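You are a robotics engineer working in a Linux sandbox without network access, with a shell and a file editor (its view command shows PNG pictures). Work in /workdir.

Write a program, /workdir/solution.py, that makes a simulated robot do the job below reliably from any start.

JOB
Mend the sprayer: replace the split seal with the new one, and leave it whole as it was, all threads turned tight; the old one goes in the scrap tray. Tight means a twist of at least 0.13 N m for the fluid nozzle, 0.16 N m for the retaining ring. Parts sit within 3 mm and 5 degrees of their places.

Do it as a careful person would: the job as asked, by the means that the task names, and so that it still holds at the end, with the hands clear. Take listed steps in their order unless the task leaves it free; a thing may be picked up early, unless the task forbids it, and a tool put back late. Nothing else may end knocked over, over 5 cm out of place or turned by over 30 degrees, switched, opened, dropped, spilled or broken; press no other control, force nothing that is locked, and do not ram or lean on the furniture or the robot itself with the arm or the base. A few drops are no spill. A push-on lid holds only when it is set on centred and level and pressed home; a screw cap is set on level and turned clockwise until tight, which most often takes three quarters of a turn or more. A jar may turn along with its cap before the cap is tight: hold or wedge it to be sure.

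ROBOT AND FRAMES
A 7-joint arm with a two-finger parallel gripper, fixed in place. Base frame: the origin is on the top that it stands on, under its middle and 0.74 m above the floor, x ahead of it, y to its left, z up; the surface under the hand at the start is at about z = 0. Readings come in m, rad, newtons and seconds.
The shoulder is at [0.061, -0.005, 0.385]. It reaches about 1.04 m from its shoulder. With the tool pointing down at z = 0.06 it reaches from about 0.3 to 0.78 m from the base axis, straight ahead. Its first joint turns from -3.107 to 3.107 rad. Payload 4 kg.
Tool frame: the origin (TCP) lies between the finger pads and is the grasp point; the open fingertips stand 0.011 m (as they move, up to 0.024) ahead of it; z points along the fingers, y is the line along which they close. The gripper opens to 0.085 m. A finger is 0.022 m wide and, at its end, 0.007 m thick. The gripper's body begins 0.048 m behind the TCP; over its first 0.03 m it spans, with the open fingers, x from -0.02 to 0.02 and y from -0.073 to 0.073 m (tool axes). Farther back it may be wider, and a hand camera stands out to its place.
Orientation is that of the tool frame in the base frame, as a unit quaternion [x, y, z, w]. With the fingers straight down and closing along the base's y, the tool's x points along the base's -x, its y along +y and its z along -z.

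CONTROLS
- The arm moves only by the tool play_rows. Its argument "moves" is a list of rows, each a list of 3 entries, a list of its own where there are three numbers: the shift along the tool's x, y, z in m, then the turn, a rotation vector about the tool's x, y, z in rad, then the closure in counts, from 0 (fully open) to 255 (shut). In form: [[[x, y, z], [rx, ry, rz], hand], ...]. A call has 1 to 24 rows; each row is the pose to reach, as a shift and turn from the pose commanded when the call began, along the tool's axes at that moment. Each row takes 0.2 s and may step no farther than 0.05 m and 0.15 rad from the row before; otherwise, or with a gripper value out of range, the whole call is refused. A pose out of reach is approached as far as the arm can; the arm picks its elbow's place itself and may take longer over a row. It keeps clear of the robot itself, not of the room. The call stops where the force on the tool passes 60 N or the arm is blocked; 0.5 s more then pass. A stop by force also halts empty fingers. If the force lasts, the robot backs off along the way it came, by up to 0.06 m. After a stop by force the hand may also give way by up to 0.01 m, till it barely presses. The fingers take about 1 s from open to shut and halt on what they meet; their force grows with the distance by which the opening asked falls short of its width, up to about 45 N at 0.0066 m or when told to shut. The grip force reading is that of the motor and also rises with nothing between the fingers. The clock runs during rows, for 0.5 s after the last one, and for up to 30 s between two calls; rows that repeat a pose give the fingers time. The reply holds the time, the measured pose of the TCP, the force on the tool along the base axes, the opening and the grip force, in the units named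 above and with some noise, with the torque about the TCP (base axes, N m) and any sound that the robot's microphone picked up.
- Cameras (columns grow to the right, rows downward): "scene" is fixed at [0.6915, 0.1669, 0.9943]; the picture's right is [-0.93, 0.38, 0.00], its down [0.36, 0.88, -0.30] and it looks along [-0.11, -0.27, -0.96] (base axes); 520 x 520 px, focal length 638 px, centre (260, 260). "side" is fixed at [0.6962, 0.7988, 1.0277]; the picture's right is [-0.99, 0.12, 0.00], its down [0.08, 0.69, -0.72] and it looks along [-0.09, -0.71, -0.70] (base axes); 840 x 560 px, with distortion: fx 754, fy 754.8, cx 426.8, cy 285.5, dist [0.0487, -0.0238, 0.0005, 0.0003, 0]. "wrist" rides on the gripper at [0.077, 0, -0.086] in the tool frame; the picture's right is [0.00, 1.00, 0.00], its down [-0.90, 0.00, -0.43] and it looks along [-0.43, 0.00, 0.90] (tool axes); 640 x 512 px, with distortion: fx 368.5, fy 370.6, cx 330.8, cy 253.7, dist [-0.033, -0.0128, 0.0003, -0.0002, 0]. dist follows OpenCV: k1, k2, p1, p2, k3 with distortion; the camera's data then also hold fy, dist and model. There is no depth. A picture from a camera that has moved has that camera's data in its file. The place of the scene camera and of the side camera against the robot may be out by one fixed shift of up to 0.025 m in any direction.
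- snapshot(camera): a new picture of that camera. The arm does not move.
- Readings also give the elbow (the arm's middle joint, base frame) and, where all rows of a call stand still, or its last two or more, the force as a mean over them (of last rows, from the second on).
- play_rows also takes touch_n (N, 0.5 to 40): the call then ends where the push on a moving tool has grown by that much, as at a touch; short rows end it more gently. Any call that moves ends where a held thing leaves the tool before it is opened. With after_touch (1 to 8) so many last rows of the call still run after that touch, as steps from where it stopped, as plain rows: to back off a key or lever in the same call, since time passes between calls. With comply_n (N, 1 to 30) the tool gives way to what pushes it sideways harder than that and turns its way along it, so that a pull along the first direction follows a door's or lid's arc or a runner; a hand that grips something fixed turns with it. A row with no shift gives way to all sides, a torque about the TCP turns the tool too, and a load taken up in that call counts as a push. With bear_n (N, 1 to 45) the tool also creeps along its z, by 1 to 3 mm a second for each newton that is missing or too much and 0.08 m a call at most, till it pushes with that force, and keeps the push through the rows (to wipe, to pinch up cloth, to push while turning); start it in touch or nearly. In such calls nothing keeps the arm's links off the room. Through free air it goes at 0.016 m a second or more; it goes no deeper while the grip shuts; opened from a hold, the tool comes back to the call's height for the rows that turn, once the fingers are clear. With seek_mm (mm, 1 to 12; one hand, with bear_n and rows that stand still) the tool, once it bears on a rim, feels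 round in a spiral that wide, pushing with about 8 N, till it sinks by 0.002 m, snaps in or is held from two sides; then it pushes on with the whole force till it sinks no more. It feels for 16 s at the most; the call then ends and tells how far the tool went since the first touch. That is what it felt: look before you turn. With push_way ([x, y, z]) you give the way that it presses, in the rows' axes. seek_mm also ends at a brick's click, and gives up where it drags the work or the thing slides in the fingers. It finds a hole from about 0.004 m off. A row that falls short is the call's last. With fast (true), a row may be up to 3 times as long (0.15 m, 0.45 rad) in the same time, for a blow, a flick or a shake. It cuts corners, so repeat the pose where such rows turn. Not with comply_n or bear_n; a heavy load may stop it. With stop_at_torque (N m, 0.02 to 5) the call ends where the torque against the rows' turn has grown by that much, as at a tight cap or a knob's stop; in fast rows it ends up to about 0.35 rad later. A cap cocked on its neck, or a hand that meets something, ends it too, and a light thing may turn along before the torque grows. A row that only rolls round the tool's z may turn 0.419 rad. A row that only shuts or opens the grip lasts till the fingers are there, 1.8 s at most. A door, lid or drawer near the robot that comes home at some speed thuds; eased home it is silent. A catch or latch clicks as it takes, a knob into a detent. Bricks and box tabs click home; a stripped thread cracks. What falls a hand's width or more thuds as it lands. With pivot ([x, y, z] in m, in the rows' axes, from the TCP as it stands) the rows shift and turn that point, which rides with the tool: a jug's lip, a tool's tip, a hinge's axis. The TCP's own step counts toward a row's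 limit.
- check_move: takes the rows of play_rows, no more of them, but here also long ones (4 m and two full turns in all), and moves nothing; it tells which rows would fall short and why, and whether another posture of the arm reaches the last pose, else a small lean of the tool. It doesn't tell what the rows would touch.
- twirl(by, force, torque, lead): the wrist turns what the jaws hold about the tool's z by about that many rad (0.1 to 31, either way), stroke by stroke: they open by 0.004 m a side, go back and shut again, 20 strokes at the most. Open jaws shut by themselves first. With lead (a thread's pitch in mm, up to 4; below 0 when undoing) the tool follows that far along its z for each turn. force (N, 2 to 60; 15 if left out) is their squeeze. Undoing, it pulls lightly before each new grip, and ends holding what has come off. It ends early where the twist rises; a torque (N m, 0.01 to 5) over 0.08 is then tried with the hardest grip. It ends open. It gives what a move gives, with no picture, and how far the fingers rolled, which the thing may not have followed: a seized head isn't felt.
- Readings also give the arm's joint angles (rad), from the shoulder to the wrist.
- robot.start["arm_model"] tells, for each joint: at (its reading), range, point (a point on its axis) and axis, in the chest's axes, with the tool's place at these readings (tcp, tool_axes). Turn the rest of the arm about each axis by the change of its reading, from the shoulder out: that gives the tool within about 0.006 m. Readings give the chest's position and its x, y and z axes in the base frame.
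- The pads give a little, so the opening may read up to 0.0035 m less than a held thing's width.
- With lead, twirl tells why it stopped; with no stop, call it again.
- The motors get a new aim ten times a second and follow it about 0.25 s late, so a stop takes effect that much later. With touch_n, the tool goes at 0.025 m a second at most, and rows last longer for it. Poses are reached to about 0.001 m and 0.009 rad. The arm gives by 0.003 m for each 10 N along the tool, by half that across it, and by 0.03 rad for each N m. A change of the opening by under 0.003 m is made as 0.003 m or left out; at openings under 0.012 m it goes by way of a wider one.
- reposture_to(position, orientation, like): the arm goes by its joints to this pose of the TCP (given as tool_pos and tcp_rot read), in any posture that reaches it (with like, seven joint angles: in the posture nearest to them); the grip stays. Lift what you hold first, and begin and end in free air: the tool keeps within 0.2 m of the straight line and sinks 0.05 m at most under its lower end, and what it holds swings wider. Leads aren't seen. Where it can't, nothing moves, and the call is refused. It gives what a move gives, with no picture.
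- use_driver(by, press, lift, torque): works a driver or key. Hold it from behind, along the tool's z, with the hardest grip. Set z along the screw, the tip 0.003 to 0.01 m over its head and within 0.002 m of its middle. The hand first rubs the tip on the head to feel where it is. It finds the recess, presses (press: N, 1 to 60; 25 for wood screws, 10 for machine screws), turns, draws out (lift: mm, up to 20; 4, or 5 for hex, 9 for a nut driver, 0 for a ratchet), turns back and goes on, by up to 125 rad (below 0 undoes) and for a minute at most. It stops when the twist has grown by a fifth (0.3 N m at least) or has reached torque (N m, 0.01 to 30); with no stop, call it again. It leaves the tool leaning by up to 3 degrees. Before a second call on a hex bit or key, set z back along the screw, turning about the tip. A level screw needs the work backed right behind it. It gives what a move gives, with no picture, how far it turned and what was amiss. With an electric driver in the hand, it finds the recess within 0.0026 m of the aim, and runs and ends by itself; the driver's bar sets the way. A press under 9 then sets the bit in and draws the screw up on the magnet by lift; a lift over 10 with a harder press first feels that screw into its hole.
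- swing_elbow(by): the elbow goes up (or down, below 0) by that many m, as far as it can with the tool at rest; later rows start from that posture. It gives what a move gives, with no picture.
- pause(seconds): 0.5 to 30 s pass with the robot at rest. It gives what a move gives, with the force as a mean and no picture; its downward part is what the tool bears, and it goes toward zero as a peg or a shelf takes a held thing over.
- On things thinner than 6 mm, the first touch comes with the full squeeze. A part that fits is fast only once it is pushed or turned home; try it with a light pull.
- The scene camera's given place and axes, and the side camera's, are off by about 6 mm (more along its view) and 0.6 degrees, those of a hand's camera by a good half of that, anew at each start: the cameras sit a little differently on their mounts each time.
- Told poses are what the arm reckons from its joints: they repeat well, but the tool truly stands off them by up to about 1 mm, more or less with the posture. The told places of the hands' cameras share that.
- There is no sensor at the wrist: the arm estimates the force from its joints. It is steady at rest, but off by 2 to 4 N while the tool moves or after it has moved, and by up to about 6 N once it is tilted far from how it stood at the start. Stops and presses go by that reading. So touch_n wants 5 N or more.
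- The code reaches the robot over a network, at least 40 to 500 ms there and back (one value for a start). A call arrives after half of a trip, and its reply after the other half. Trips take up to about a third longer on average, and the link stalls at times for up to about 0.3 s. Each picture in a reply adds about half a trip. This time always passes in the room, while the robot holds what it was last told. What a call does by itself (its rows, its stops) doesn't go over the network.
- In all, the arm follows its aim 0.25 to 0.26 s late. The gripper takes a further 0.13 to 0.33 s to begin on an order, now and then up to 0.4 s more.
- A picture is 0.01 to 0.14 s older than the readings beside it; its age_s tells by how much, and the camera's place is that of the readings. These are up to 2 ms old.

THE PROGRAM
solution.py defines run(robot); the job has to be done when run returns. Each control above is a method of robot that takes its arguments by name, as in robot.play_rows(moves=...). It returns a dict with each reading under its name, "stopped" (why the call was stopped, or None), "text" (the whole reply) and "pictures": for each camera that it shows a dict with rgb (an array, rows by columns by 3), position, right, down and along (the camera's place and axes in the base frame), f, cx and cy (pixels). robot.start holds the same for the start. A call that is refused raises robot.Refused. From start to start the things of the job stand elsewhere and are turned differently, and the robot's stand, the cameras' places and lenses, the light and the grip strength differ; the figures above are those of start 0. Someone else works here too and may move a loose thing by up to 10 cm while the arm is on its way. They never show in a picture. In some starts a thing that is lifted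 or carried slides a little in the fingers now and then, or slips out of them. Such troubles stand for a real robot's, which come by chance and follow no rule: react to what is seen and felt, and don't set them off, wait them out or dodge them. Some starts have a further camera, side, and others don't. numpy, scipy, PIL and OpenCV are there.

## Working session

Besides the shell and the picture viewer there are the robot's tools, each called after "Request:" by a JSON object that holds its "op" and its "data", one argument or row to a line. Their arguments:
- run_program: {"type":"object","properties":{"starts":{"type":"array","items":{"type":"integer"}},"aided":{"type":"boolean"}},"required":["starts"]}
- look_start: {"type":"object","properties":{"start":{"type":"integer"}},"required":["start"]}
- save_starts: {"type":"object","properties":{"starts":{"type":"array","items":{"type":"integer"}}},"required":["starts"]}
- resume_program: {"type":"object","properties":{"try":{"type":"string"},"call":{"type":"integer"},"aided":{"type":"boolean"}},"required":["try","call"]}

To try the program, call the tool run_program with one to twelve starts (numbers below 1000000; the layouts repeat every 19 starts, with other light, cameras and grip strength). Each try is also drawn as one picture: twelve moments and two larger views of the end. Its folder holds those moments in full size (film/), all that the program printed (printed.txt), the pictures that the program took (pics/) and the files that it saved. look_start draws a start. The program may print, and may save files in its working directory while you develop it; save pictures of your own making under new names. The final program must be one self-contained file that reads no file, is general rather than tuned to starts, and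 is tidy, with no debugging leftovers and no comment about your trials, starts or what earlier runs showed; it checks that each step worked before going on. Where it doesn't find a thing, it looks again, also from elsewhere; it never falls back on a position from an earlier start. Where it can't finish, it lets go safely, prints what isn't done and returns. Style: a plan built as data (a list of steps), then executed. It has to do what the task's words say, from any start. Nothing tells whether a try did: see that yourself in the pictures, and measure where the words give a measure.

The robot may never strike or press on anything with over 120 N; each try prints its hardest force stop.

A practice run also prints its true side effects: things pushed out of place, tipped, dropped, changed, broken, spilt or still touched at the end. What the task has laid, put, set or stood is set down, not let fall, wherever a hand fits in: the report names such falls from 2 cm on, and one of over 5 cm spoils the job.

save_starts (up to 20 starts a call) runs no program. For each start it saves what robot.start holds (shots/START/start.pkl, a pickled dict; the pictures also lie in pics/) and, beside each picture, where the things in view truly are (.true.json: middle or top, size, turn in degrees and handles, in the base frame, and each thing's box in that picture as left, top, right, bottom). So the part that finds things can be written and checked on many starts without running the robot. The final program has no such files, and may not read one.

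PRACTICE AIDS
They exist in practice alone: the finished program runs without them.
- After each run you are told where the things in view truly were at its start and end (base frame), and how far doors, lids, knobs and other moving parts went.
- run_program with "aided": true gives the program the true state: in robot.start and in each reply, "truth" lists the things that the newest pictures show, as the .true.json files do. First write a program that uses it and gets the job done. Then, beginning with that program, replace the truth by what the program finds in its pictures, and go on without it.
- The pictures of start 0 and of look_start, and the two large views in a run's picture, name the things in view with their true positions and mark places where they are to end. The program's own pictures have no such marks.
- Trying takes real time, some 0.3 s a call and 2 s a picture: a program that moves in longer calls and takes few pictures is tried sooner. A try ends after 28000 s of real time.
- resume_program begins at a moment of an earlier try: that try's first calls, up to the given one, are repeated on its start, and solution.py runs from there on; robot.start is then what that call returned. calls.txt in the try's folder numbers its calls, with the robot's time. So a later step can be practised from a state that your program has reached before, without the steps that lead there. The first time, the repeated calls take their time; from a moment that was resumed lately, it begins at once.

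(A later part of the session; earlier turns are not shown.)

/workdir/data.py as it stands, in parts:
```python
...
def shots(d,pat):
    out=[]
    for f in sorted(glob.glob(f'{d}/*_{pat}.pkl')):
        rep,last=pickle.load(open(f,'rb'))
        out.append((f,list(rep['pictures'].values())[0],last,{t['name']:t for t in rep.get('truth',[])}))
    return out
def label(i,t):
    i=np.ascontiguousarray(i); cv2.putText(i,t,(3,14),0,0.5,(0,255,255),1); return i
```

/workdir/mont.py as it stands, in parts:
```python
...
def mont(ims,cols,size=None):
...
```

View /workdir/v/s.png

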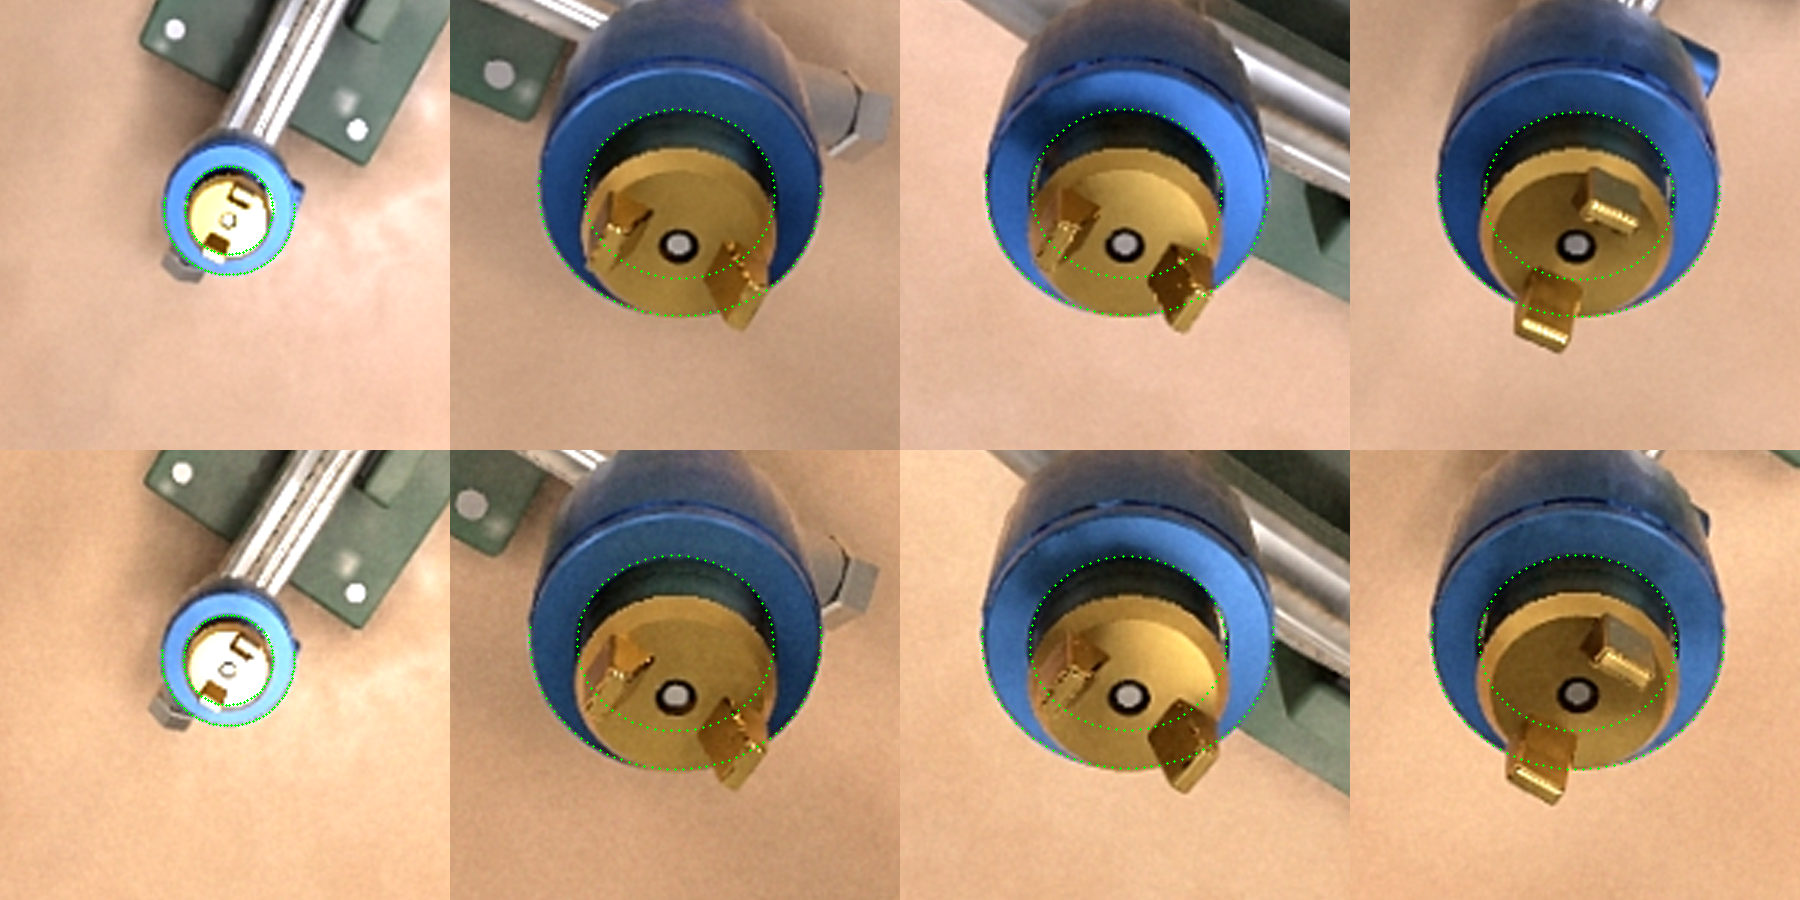

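```bash
cd /workdir; ls; ls src runs | head -80; nproc; cat base.py; cat ex8.py
```

```text
M0.pkl
__pycache__
base.py
cal1.py
data.py
ex1.py
ex2.py
ex3.py
ex4.py
ex5.py
ex6.py
ex7.py
ex8.py
mont.py
pics
runs
shots
show.py
solution.py
src
start0
top.py
v
vis0.py
runs:
002_start0
003_start1
005_start4
006_start4
007_start4
008_start4
009_start18
010_start18
011_start18
012_start18
013_start1
013_start10
013_start17
013_start4
013_start6
013_start9
014_start19
014_start20
014_start21
014_start22
014_start23
014_start25
014_start28
014_start29
014_start30
014_start36
014_start37
014_start38

src:
10_view.py
2
import numpy as np, cv2, pickle
from scipy.spatial.transform import Rotation as Rot
np.set_printoptions(suppress=True,precision=4,linewidth=200)
HUB=np.array([0.06,0.0])
def wrap(a): return (a+np.pi)%(2*np.pi)-np.pi
def azim(p): return np.arctan2(p[1]-HUB[1],p[0]-HUB[0])
def down(h): return Rot.from_euler('z', h) * Rot.from_quat([1, 0, 0, 0])
Z=lambda z:np.array([0,0,z])
def cnt(w): return int(round(np.clip((0.0853-w)/0.085*255,0,255)))
class Arm:
    def __init__(s, robot):
        s.r = robot; s.last = robot.start; s.hand = 0; s.n = 0; s.quiet=False
    @property
    def p(s): return np.array(s.last['tool_pos'])
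    @property
    def R(s): return Rot.from_quat(s.last['tcp_rot'])
    @property
    def h(s):
        x=s.R.apply([1,0,0]); g=azim(s.p)+s.last['joint angles'][6]
        return g+wrap(np.arctan2(x[1],x[0])-g)
    def note(s, rep, tag=''):
        s.last = rep
        z=s.R.apply([0,0,1])
        if not s.quiet or rep['stopped']: print(tag, rep['clock'], rep['tool_pos'], 'h%.3f'%s.h, z[:2].round(3), 'F', rep['ft_force'], 'Tz', rep['torque'][2], 'w', rep['width'], 'g', rep['grasp_force'], 'j', rep['joint angles'][2::4], (rep['stopped'] or '')[:90])
        return rep
    def go(s, p=None, h=None, hand=None, step=0.04, hold=0, **kw):
        p = s.p if p is None else np.array(p, float); h = s.h if h is None else h
        if hand is not None: s.hand = hand
        while True:
            p0,R0,h0=s.p,s.R,s.h
            lean=(R0*down(h0).inv()).as_rotvec()
            n = max(1, int(np.ceil(max(np.linalg.norm(p-p0) / step, abs(h-h0) / 0.135))))
            m = min(n, 22 - hold)
            rows=[]
            for k in range(1,m+1):
                f=k/n
                R=Rot.from_rotvec(lean*(1-f))*down(h0+(h-h0)*f)
                rows.append([R0.inv().apply((p-p0)*f).tolist(),(R0.inv()*R).as_rotvec().tolist(),int(s.hand)])
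            if m == n: rows += [rows[-1]] * hold
            rep = s.note(s.r.play_rows(moves=rows, **kw), 'go')
            if rep['stopped']:
                if not kw: raise RuntimeError('stopped')
                return rep
            if m == n:
                if not kw and np.linalg.norm(s.p-p)>0.006: raise RuntimeError('short')
                return rep
    def grip(s,c,rows=1):
        s.hand=c
        return s.note(s.r.play_rows(moves=[[[0,0,0],[0,0,0],int(c)]]*rows),'grip')
    def snap(s, name, cam='wrist'):
        rep = s.r.snapshot(camera=cam)
        pic = rep['pictures'][cam]
        cv2.imwrite(f'{name}.png', pic['rgb'][..., ::-1])
        pickle.dump((rep,s.last), open(f'{name}.pkl', 'wb'))
        return rep
def brief(rep):
    skip=('clock','tool_pos','tcp_rot','ft_force','torque:','width','grasp_force','joint angles','elbow','chest','mean','joints')
    print('   |', ' | '.join(l for l in rep['text'].split('\n') if not l.startswith(skip)))
def truth(rep, *names):
    for t in rep.get('truth',[]):
        if t['name'] in names: print('   T', t['name'], t['centre'], t['size'], t['yaw'], t['tilt'], t['foot_top_z'])
P={'retaining ring':(0.045,0.0895,0.033),'air cap':(0.028,0.115,0.0275),'fluid nozzle':(0.019,0.115,0.026),'air baffle':(0.032,0.1062,0.026),'split seal':(0.031,0.098,0.0255),'new seal':(0.031,0.098,0.0255)}
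class Arm2(Arm):
    held=None; known={}
    def note(s,rep,tag=''):
        rep=super().note(rep,tag); s.upd(rep)
        if s.held:
            for t in rep['truth']:
                if t['name']==s.held:
                    o=s.R.inv().apply(np.array(t['centre'])-s.p)*1000
                    if s.ref is None: s.ref=o
                    if np.abs(o-s.ref).max()>1.6 or t['tilt']>2:
                        print('SLID',rep['clock'],s.held,(o-s.ref).round(1),t['tilt'],t['centre'],rep['tool_pos'],rep['width'],rep['stopped']); s.ref=o
                        if rep['width']<0.01:
                            brief(rep); n=s.held; s.held=None; s.r.pause(seconds=2); s.pic('lost','scene'); s.pic('lost','side'); s.pic('lost'); print('LOST',s.known[n]); raise RuntimeError('lost')
                        s.pic('slid '+s.held)
        return rep
    def upd(s,rep):
        for t in rep['truth']:
            c=np.array(t.get('centre',t.get('top')))
            k=s.known.get(t['name'])
            if k is not None and t['name']!=s.held and np.linalg.norm(k['c']-c)>0.01: print('MOVED',s.last['clock'],t['name'],k['c'],c,t.get('tilt'),t['yaw'],s.p)
            s.known[t['name']]=dict(t,c=c)
    def pic(s,tag,cam='wrist'):
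        s.n+=1; s.upd(s.snap(f'{s.n:02d}_{tag}',cam))
def run(robot):
    import sys
    sys.stdout=open('log.txt','w',buffering=1)
    try: run2(robot)
    except RuntimeError as e: print('FAIL',e)
    sys.stdout=sys.__stdout__
def run2(robot):
    A=Arm2(robot); A.quiet=True; A.upd(robot.start); K=A.known
    g=K['air cap']['c']*[1,1,0]; az=azim(g); y=np.radians(K['air cap']['yaw'])
    u=np.array([np.cos(y),np.sin(y),0]);v=np.array([np.sin(y),-np.cos(y),0])
    spots=[]
    C=[g+a*u+b*v for a in np.arange(-0.3,0.3,0.01) for b in np.arange(0.13,0.25,0.01)]
    for c in sorted(C,key=lambda c:np.linalg.norm(c-g)):
        if 0.33<np.linalg.norm(c[:2]-HUB)<0.66 and all(np.linalg.norm(c-o)>0.085 for o in spots+[K['new seal']['c']]): spots.append(c)
    A.go(A.p*[1,1,0]+Z(0.4))
    A.note(robot.reposture_to(position=list(g+[0,0,0.4]),orientation=list(down(az).as_quat()),like=[az,0.6,0,1.3,0,1.24,0]),'rep')
    A.pic('over'); A.pic('scene','scene')
    for d in (-1.6,1.6,0): A.go(g+Z(0.18),az+d,hold=1); A.pic('cal')
    def stroke(z,a,lead,h):
        n=13; p0=A.p; R0=A.R
        A.note(robot.play_rows(moves=[[[0,0,a*k/n*lead/2/np.pi],[0,0,a*k/n],A.hand] for k in range(1,n+1)]))
    def regrip(z,w,h):
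        A.grip(cnt(w+0.008)); a=A.h-h
        A.note(robot.play_rows(moves=[[[0,0,0],[0,0,a*k/13],A.hand] for k in range(1,14)])); A.go(g+Z(z),h); A.grip(255)
    def grab(c,z,w,h,name):
        A.go(c+Z(z),h,hand=cnt(w+0.02)); A.go(c+Z(z),h); A.grip(255); A.held=name; A.ref=None
    def place(s,z,w,name,h):
        A.go(s+Z(A.p[2]),h); A.pic('carry '+name); A.go(s+Z(z+0.012),h)
        A.go(s+Z(z-0.006),step=0.002,touch_n=6); A.grip(cnt(w+0.02)); A.held=None; A.go(s+Z(0.06)); A.pic('table '+name); A.go(s+Z(0.19),h)
    for k,name in enumerate(['retaining ring','air cap','fluid nozzle','air baffle','split seal']):
        w,z0,zt=P[name]; lead={0:0.0015,2:0.00125}.get(k)
        A.go(g+Z(0.19),az)
        if k: A.go(g+Z(z0+zt+0.02),az,hand=0); A.pic('gun '+name)
        grab(g,z0+zt,w,az,name)
        if lead:
            A.held=None
            for j in range(4):
                regrip(z0+zt+j*5*lead/2/np.pi,w,az-2.5); stroke(0,-5,lead,0)
            A.held=name; A.ref=None
        A.go(A.p+Z(0.012),step=0.003,touch_n=10)
        A.go(g+Z(0.19 if k else 0.195),step=0.015); A.go(g+Z(0.195),az); A.pic('held '+name)
        if k<4: place(spots[k],zt,w,name,az)
        else:
            t=K['gun scrap']['c']*[1,1,0]; A.go(t+Z(0.2),azim(t)); A.pic('tray'); t=K['gun scrap']['c']*[1,1,0]; place(t,zt+0.004,w,name,azim(t)); A.go(g+Z(0.2),az)
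    for name in ['new seal','air baffle','fluid nozzle','air cap','retaining ring']:
        w,z0,zt=P[name]; lead={'retaining ring':0.0015,'fluid nozzle':0.00125}.get(name)
        c=K[name]['c']*[1,1,0]; h=az if name!='new seal' else azim(c)
        A.go(c+Z(0.19),h,hand=0); A.pic('find '+name)
        for j in range(3):
            c=K[name]['c']*[1,1,0]; A.go(c+Z(0.07),h); A.pic('table '+name)
            if np.linalg.norm(c-K[name]['c']*[1,1,0])<0.002: break
        grab(c,zt,w,h,name)
        if A.last['width']<0.01:
            A.held=None; A.go(c+Z(0.15),hand=0); A.pic('find '+name); c=K[name]['c']*[1,1,0]; A.go(c+Z(0.15)); grab(c,zt,w,h,name)
        A.go(c+Z(0.195)); A.go(g+Z(0.195),az)
        top=z0+zt+(0.06 if w>0.04 else 0.032)
        A.go(g+Z(top),az); A.go(g+Z(top),az); A.pic('held '+name)
        for j in range(3):
            if A.go(g+Z(z0+zt-0.005),az,step=0.003,touch_n=6)['stopped']: break
        print(name,'landed',A.p[2]-z0-zt); A.held=None
        if lead:
            z=A.p[2]-0.0005
            A.go(g+Z(z),az); stroke(0,2.5,lead,0)
            for j in range(3):
                regrip(z-(2.5+j*5)*lead/2/np.pi,w,az+2.5); stroke(0,5,lead,0)
            A.grip(cnt(w+0.008)); A.go(g+Z(A.p[2]),az)
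            rep=A.note(robot.twirl(by=4,force=20,lead=lead*1000,torque=0.25)); brief(rep); truth(rep,name,'air cap')
        A.grip(cnt(w+0.02)); A.go(g+Z(0.17),hand=0); A.go(g+Z(0.17),az); A.pic('gun '+name); A.go(g+Z(0.195))
```

```bash
cd /workdir; cat src/10_view.py; cat vis0.py; cat data.py; cat cal1.py; cat show.py mont.py
```

```text
# ---------------------------------------------------------------- pictures

def sample(image, px):
    """Bilinear look-up of an image at pixel positions of any shape (..., 2)."""
    flat = np.asarray(px, np.float32).reshape(-1, 2)
    rows = -(-len(flat) // 1024)
    grid = np.zeros((rows * 1024, 2), np.float32)
    grid[:len(flat)] = flat
    got = cv2.remap(image, grid.reshape(rows, 1024, 2), None, cv2.INTER_LINEAR)
    return got.reshape(rows * 1024, -1)[:len(flat)].reshape(px.shape[:-1] + image.shape[2:])


class View:
    """A picture with its camera. A wrist picture also knows where the hand was."""

    def __init__(self, picture, hand=None, mount=np.zeros(6)):
        self.rgb = np.ascontiguousarray(picture["rgb"])
        self.told_place = np.array(picture["position"], float)
        self.told_axes = Rot.from_matrix(
            np.stack([picture[k] for k in ("right", "down", "along")], 1)).as_matrix()
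        self.focal = np.array([picture["f"], picture.get("fy", picture["f"])], float)
        self.centre = np.array([picture["cx"], picture["cy"]], float)
        self.dist = np.array(picture.get("dist", np.zeros(5)), float)
        self.hand = hand
        self.set_mount(mount)
        self.clear = np.ones(self.rgb.shape[:2], np.float32)
        self.clear[:3] = self.clear[-3:] = self.clear[:, :3] = self.clear[:, -3:] = 0
        if hand is not None:
            self.hide_fingers()

    def set_mount(self, mount):
        """Correct the told camera pose by a shift and a turn in its own axes."""
        self.place = self.told_place + self.told_axes @ mount[:3]
        self.axes = self.told_axes @ cv2.Rodrigues(np.array(mount[3:], float))[0]

    def hide_fingers(self):
        half, tip = self.hand.width / 2, tip_reach(self.hand.width)
        boxes = [((-0.0118, 0.0118), (half - 0.0006, half + 0.0095), (-0.02, tip + 0.0008)),
                 ((-0.0118, 0.0118), (half, half + 0.018), (-0.03, tip - 0.012)),
                 ((-0.018, 0.018), (half, half + 0.032), (-0.045, tip - 0.036)),
                 ((-0.02, 0.02), (0.0, 0.075), (-0.06, -0.047))]
        for box in boxes:
            for side in (1, -1):
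                corners = np.array(list(itertools.product(*box))) * [1, side, 1]
                px = self.pixel(self.hand.place + self.hand.turn.apply(corners))
                cv2.fillConvexPoly(self.clear, cv2.convexHull(np.int32(np.round(px))), 0)

    def pixel(self, points):
        local = (points - self.place) @ self.axes
        xy = np.clip(local[..., :2] / np.maximum(local[..., 2:], 1e-3), -1.6, 1.6)
        k1, k2, p1, p2, k3 = self.dist
        x, y = xy[..., 0], xy[..., 1]
        r2 = x * x + y * y
        bend = 1 + r2 * (k1 + r2 * (k2 + r2 * k3))
        bent = np.stack([x * bend + 2 * p1 * x * y + p2 * (r2 + 2 * x * x),
                         y * bend + 2 * p2 * x * y + p1 * (r2 + 2 * y * y)], -1)
        return bent * self.focal + self.centre

    def on_level(self, px, z):
        """Where the rays through these pixels meet the level plane at height z."""
        px = np.asarray(px, float)
        xy = cv2.undistortPoints(((px - self.centre) / self.focal).reshape(-1, 1, 2),
                                 np.eye(3), self.dist).reshape(-1, 2)
        rays = np.c_[xy, np.ones(len(xy))] @ self.axes.T
        reach = (z - self.place[2]) / np.minimum(rays[:, 2:], -0.05)
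        return (self.place + rays * reach).reshape(px.shape[:-1] + (3,))

    def sees(self, points):
        return sample(self.clear, self.pixel(points)) > 0.99

    @cached_property
    def log(self):
        return np.log(cv2.GaussianBlur(self.rgb.astype(np.float32), (0, 0), 0.8) + 20)

    @cached_property
    def slopes(self):
        """Colour gradients along the columns and the rows."""
        return [cv2.Sobel(self.log, cv2.CV_32F, *d, scale=0.125) for d in ((1, 0), (0, 1))]

    def contrast(self, px, normal):
        """How strong an edge with this normal is at these pixels, from 0 to 1."""
        gx, gy = (sample(g, px) for g in self.slopes)
        nx, ny = normal[..., :1], normal[..., 1:]
        across = np.linalg.norm(gx * nx + gy * ny, axis=-1)
        along = np.linalg.norm(gx * ny - gy * nx, axis=-1)
        strength = np.maximum(across - 0.5 * along, 0)
        return strength / (strength + 0.06) * (sample(self.clear, px) > 0.99)

    def trace(self, outline):
        """The pixels and unit normals of an outline of points and tangents."""
        points, tangents = outline
        px = self.pixel(points)
        way = self.pixel(points + 1e-4 * tangents) - px
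        way /= np.linalg.norm(way, axis=-1, keepdims=True) + 1e-12
        return px, np.stack([way[..., 1], -way[..., 0]], -1)

    def edges_near(self, px, normal, reach):
        """The strongest edge within reach pixels along each normal, with its weight."""
        steps = np.arange(-reach, reach + 0.01, 0.25)
        lines = px[:, None] + steps[:, None] * normal[:, None]
        got = self.contrast(lines, normal[:, None])
        best = np.argmax(got * (1 - 0.15 * (steps / reach) ** 2), 1)
        inner = np.clip(best, 1, len(steps) - 2)
        a, b, c = (got[np.arange(len(px)), inner + k] for k in (-1, 0, 1))
        shift = steps[inner] + 0.25 * np.clip(0.5 * (c - a) / (2 * b - a - c + 1e-6), -2, 2)
        usable = (best == inner) & (a > 0) & (c > 0)
        return px + shift[:, None] * normal, b * usable


def fit_edges(trace, views, start, spread, reaches=(3, 2, 1.5, 1.5)):
    """Move the parameters till the traced outlines lie on edges in all views.

    trace(parameters) gives pixels and normals for each view; spread is how far each
    parameter may plausibly lie from its start. Returns the parameters and the mean
    contrast along the outlines where they can be seen.
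    """
    start, spread = np.array(start, float), np.array(spread, float)
    step = np.zeros(len(start))
    for reach in reaches:
        lines = trace(start + step * spread)
        found = [v.edges_near(px, n, reach) for v, (px, n) in zip(views, lines)]
        goal, weight = (np.concatenate(x) for x in zip(*found))
        normal = np.concatenate([n for _, n in lines])

        def miss(s):
            px = np.concatenate([p for p, _ in trace(start + s * spread)])
            return ((px - goal) * normal).sum(1)

        now = miss(step)
        slope = np.stack([(miss(step + 0.01 * e) - now) / 0.01 for e in np.eye(len(step))], 1)
        change = np.zeros(len(step))
        for _ in range(6):
            w = weight ** 2 / (1 + ((now + slope @ change) / 0.5) ** 2)
            change = -np.linalg.solve((slope.T * w) @ slope + np.eye(len(step)),
                                      (slope.T * w) @ now + step)
        step += change
    best = start + step * spread
    lines = trace(best)
    total = sum(v.contrast(px, n).sum() for v, (px, n) in zip(views, lines))
    seen = sum((sample(v.clear, px) > 0.99).sum() for v, (px, _) in zip(views, lines))
    return best, float(total / max(seen, 0.4 * sum(len(px) for px, _ in lines)))


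def arc(radius, z, middle=0.0, span=360):
    """Points and tangents of a level arc round the z axis; angles in degrees."""
    count = max(8, int(radius * span * 14))
    a = np.radians(middle + span * ((np.arange(count) + 0.5) / count - 0.5))
    ways = np.stack([np.cos(a), np.sin(a), 0 * a], 1)
    return ways * radius + [0, 0, z], np.cross([0, 0, 1], ways)
from data import *
import itertools,collections
from functools import cached_property
Hand=collections.namedtuple('Hand','place turn width')
def tip_reach(w): return -0.0317+np.sqrt(0.0565**2-(w/2-0.0055)**2)
exec(open('src/10_view.py').read())
def mk(s,mount=np.zeros(6)):
    f,pic,last,T=s
    v=View(pic,Hand(np.array(last['tool_pos']),Rot.from_quat(last['tcp_rot']),last['width']),mount); v.T=T; v.f=f; v.last=last; return v
def outl(arcs,c,eye):
    a=np.degrees(np.arctan2(eye[1]-c[1],eye[0]-c[0]))
    o=[arc(r,z,a+m,s) for r,z,m,s in arcs]
    return np.concatenate([p for p,t in o]),np.concatenate([t for p,t in o])
def search(v,o,c,half,step):
    g=np.arange(-half,half+1e-9,step); G=np.stack(np.meshgrid(g,g,[0]),-1).reshape(-1,3)+c
    px,n=v.trace((o[0]+G[:,None],o[1])); s=v.contrast(px,n).mean(1); return G[s.argmax()],s.max()
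def draw(v,o,size=90,z=4,c=None):
    px=v.pixel(o); c=px.mean(0).astype(int) if c is None else c
    M=np.array([[z,0,-(c[0]-size/2)*z],[0,z,-(c[1]-size/2)*z]],float)
    rgb=np.clip(v.rgb[...,::-1]*(1.0*160/v.rgb.mean()),0,255).astype(np.uint8)
    im=cv2.warpAffine(rgb,M,(int(size*z),int(size*z)),flags=cv2.INTER_CUBIC)
    m=cv2.warpAffine(v.clear,M,(int(size*z),int(size*z)))<0.5; im[m,2]=np.minimum(im[m,2].astype(int)+50,255)
    for p in px@M[:,:2].T+M[:,2]: cv2.circle(im,tuple(np.round(p).astype(int)),1,(0,255,0),-1)
    return im
import glob,pickle,numpy as np,cv2,os
from scipy.spatial.transform import Rotation as Rot
from mont import mont
np.set_printoptions(suppress=True,precision=3,linewidth=200)
RUNS=sorted(glob.glob('runs/01[34]_*'))
def shots(d,pat):
    out=[]
    for f in sorted(glob.glob(f'{d}/*_{pat}.pkl')):
        rep,last=pickle.load(open(f,'rb'))
        out.append((f,list(rep['pictures'].values())[0],last,{t['name']:t for t in rep.get('truth',[])}))
    return out
def label(i,t):
    i=np.ascontiguousarray(i); cv2.putText(i,t,(3,14),0,0.5,(0,255,255),1); return i
from vis0 import *
RING=[(0.0218,0.033,180,200),(0.0147,0.033,0,360)]
SEAL=[(0.0153,0.008,0,360),(0.0053,0.008,0,360)]
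M={};ims=[]
for d in RUNS:
    V=[mk(s) for s in shots(d,'over')+shots(d,'cal')]
    g=np.array(V[1].T['air cap']['centre'])*[1,1,0]+[0,0,0.09]
    seen=[]
    for v in V:
        o=outl(RING,g,v.place); c,s=search(v,o,g,0.008,0.0005); seen.append(v.pixel(c+[0,0,0.033]))
    from scipy.optimize import least_squares
    sp=np.array([0.002]*3+[0.005]*3+[0.01]*2)
    def res(x):
        x=x*sp; r=[]
        for v,p in zip(V,seen): v.set_mount(x[:6]); r.append(v.pixel(g+[x[6],x[7],0.033])-p)
        return np.r_[np.concatenate(r),x/sp]
    x0=least_squares(res,np.zeros(8)).x*sp
    O=[outl(RING,g,v.place) for v in V]
    def tr(x):
        out=[]
        for v,o in zip(V,O): v.set_mount(x[:6]); out.append(v.trace((o[0]+g+[x[6],x[7],0],o[1])))
        return out
    x,s=fit_edges(tr,V,x0,sp); tr(x)
    print(d[5:],x*1000,round(s,2)); M[d]=x
    if len(ims)<8: ims+=[draw(v,o[0]+g+[x[6],x[7],0],150,3) for v,o in zip(V,O)]
pickle.dump(M,open('M0.pkl','wb')); cv2.imwrite('v/s.png',mont(ims,4))
import sys,glob,re,os
from mont import *
d=sorted(glob.glob('runs/'+sys.argv[1]+'*'))[-1]
pats=sys.argv[2].split(',')
fs=[]
for p in pats: fs+=sorted(glob.glob(f'{d}/{p}.png'),key=lambda f:[int(x) if x.isdigit() else x for x in re.split(r'(\d+)',f)])
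crop=eval(sys.argv[4]) if len(sys.argv)>4 else None
ims=[]
for f in fs:
    i=cv2.imread(f)
    if crop:
        x0,y0,x1,y1,z=crop; i=cv2.resize(i[y0:y1,x0:x1],None,fx=z,fy=z,interpolation=cv2.INTER_CUBIC if z>1 else cv2.INTER_AREA)
    cv2.putText(i,os.path.basename(f)[:-4],(5,18),0,0.6,(0,255,255),2); ims.append(i)
cv2.imwrite('v/s.png',mont(ims,int(sys.argv[3]) if len(sys.argv)>3 else 3)); print(d,len(fs))
import sys,cv2,numpy as np
def mont(ims,cols,size=None):
    if size: ims=[cv2.resize(i,size,interpolation=cv2.INTER_AREA if i.shape[1]>size[0] else cv2.INTER_CUBIC) for i in ims]
    h=max(i.shape[0] for i in ims);w=max(i.shape[1] for i in ims)
    rows=(len(ims)+cols-1)//cols
    o=np.zeros((rows*h,cols*w,3),np.uint8)
    for k,i in enumerate(ims):
        o[k//cols*h:k//cols*h+i.shape[0],k%cols*w:k%cols*w+i.shape[1]]=i
    return o
```

```bash
cd /workdir; ls runs/014_start19 | head -120; python3 - <<'E'
from vis0 import *
d='runs/014_start19'
ims=[]
for pat in ['over','cal','gun *','held *']:
    for s in shots(d,pat):
        ims.append(label(s[1]['rgb'][...,::-1],s[0].split('/')[-1]))
cv2.imwrite('v/s.png',mont(ims[:20],4,(480,384)))
print(shots(d,'over')[0][3])
E
```

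```text
01_over.pkl
01_over.png
02_scene.pkl
02_scene.png
03_cal.pkl
03_cal.png
04_cal.pkl
04_cal.png
05_cal.pkl
05_cal.png
06_held retaining ring.pkl
06_held retaining ring.png
07_carry retaining ring.pkl
07_carry retaining ring.png
08_table retaining ring.pkl
08_table retaining ring.png
09_gun air cap.pkl
09_gun air cap.png
10_held air cap.pkl
10_held air cap.png
11_carry air cap.pkl
11_carry air cap.png
12_table air cap.pkl
12_table air cap.png
13_gun fluid nozzle.pkl
13_gun fluid nozzle.png
14_slid fluid nozzle.pkl
14_slid fluid nozzle.png
15_held fluid nozzle.pkl
15_held fluid nozzle.png
16_slid fluid nozzle.pkl
16_slid fluid nozzle.png
17_carry fluid nozzle.pkl
17_carry fluid nozzle.png
18_slid fluid nozzle.pkl
18_slid fluid nozzle.png
19_slid fluid nozzle.pkl
19_slid fluid nozzle.png
20_table fluid nozzle.pkl
20_table fluid nozzle.png
21_gun air baffle.pkl
21_gun air baffle.png
22_held air baffle.pkl
22_held air baffle.png
23_carry air baffle.pkl
23_carry air baffle.png
24_table air baffle.pkl
24_table air baffle.png
25_gun split seal.pkl
25_gun split seal.png
26_held split seal.pkl
26_held split seal.png
27_tray.pkl
27_tray.png
28_carry split seal.pkl
28_carry split seal.png
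29_table split seal.pkl
29_table split seal.png
30_find new seal.pkl
30_find new seal.png
31_table new seal.pkl
31_table new seal.png
32_held new seal.pkl
32_held new seal.png
33_gun new seal.pkl
33_gun new seal.png
34_find air baffle.pkl
34_find air baffle.png
35_table air baffle.pkl
35_table air baffle.png
36_held air baffle.pkl
36_held air baffle.png
37_gun air baffle.pkl
37_gun air baffle.png
38_find fluid nozzle.pkl
38_find fluid nozzle.png
39_table fluid nozzle.pkl
39_table fluid nozzle.png
40_held fluid nozzle.pkl
40_held fluid nozzle.png
41_gun fluid nozzle.pkl
41_gun fluid nozzle.png
42_find air cap.pkl
42_find air cap.png
43_table air cap.pkl
43_table air cap.png
44_held air cap.pkl
44_held air cap.png
45_gun air cap.pkl
45_gun air cap.png
46_find retaining ring.pkl
46_find retaining ring.png
47_table retaining ring.pkl
47_table retaining ring.png
48_held retaining ring.pkl
48_held retaining ring.png
49_gun retaining ring.pkl
49_gun retaining ring.png
calls.txt
film
film.png
log.txt
pics
printed.txt
solution.py
{'new seal': {'name': 'new seal', 'centre': [0.656, -0.217, 0.004], 'size': [0.031, 0.031, 0.008], 'yaw': -150.0, 'tilt': 0, 'foot_top_z': [0.0, 0.008]}, 'air cap': {'name': 'air cap', 'centre': [0.619, -0.088, 0.13], 'size': [0.033, 0.033, 0.031], 'yaw': 135.0, 'tilt': 0, 'foot_top_z': [0.115, 0.146]}, 'fluid nozzle': {'name': 'fluid nozzle', 'centre': [0.619, -0.088, 0.126], 'size': [0.019, 0.019, 0.022], 'yaw': 135.0, 'tilt': 0, 'foot_top_z': [0.115, 0.136]}, 'retaining ring': {'name': 'retaining ring', 'centre': [0.619, -0.088, 0.107], 'size': [0.045, 0.045, 0.033], 'yaw': 135.0, 'tilt': 0, 'foot_top_z': [0.09, 0.123]}, 'gun scrap': {'name': 'gun scrap', 'top': [0.391, 0.065, 0.004], 'size': [0.124, 0.094], 'yaw': 144.0}, 'gun leaflet': {'name': 'gun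 leaflet', 'centre': [0.428, -0.281, 0.133], 'size': [0.42, 0.193, 0.265], 'yaw': 123.0, 'tilt': 0, 'foot_top_z': [0.0, 0.265]}}
```

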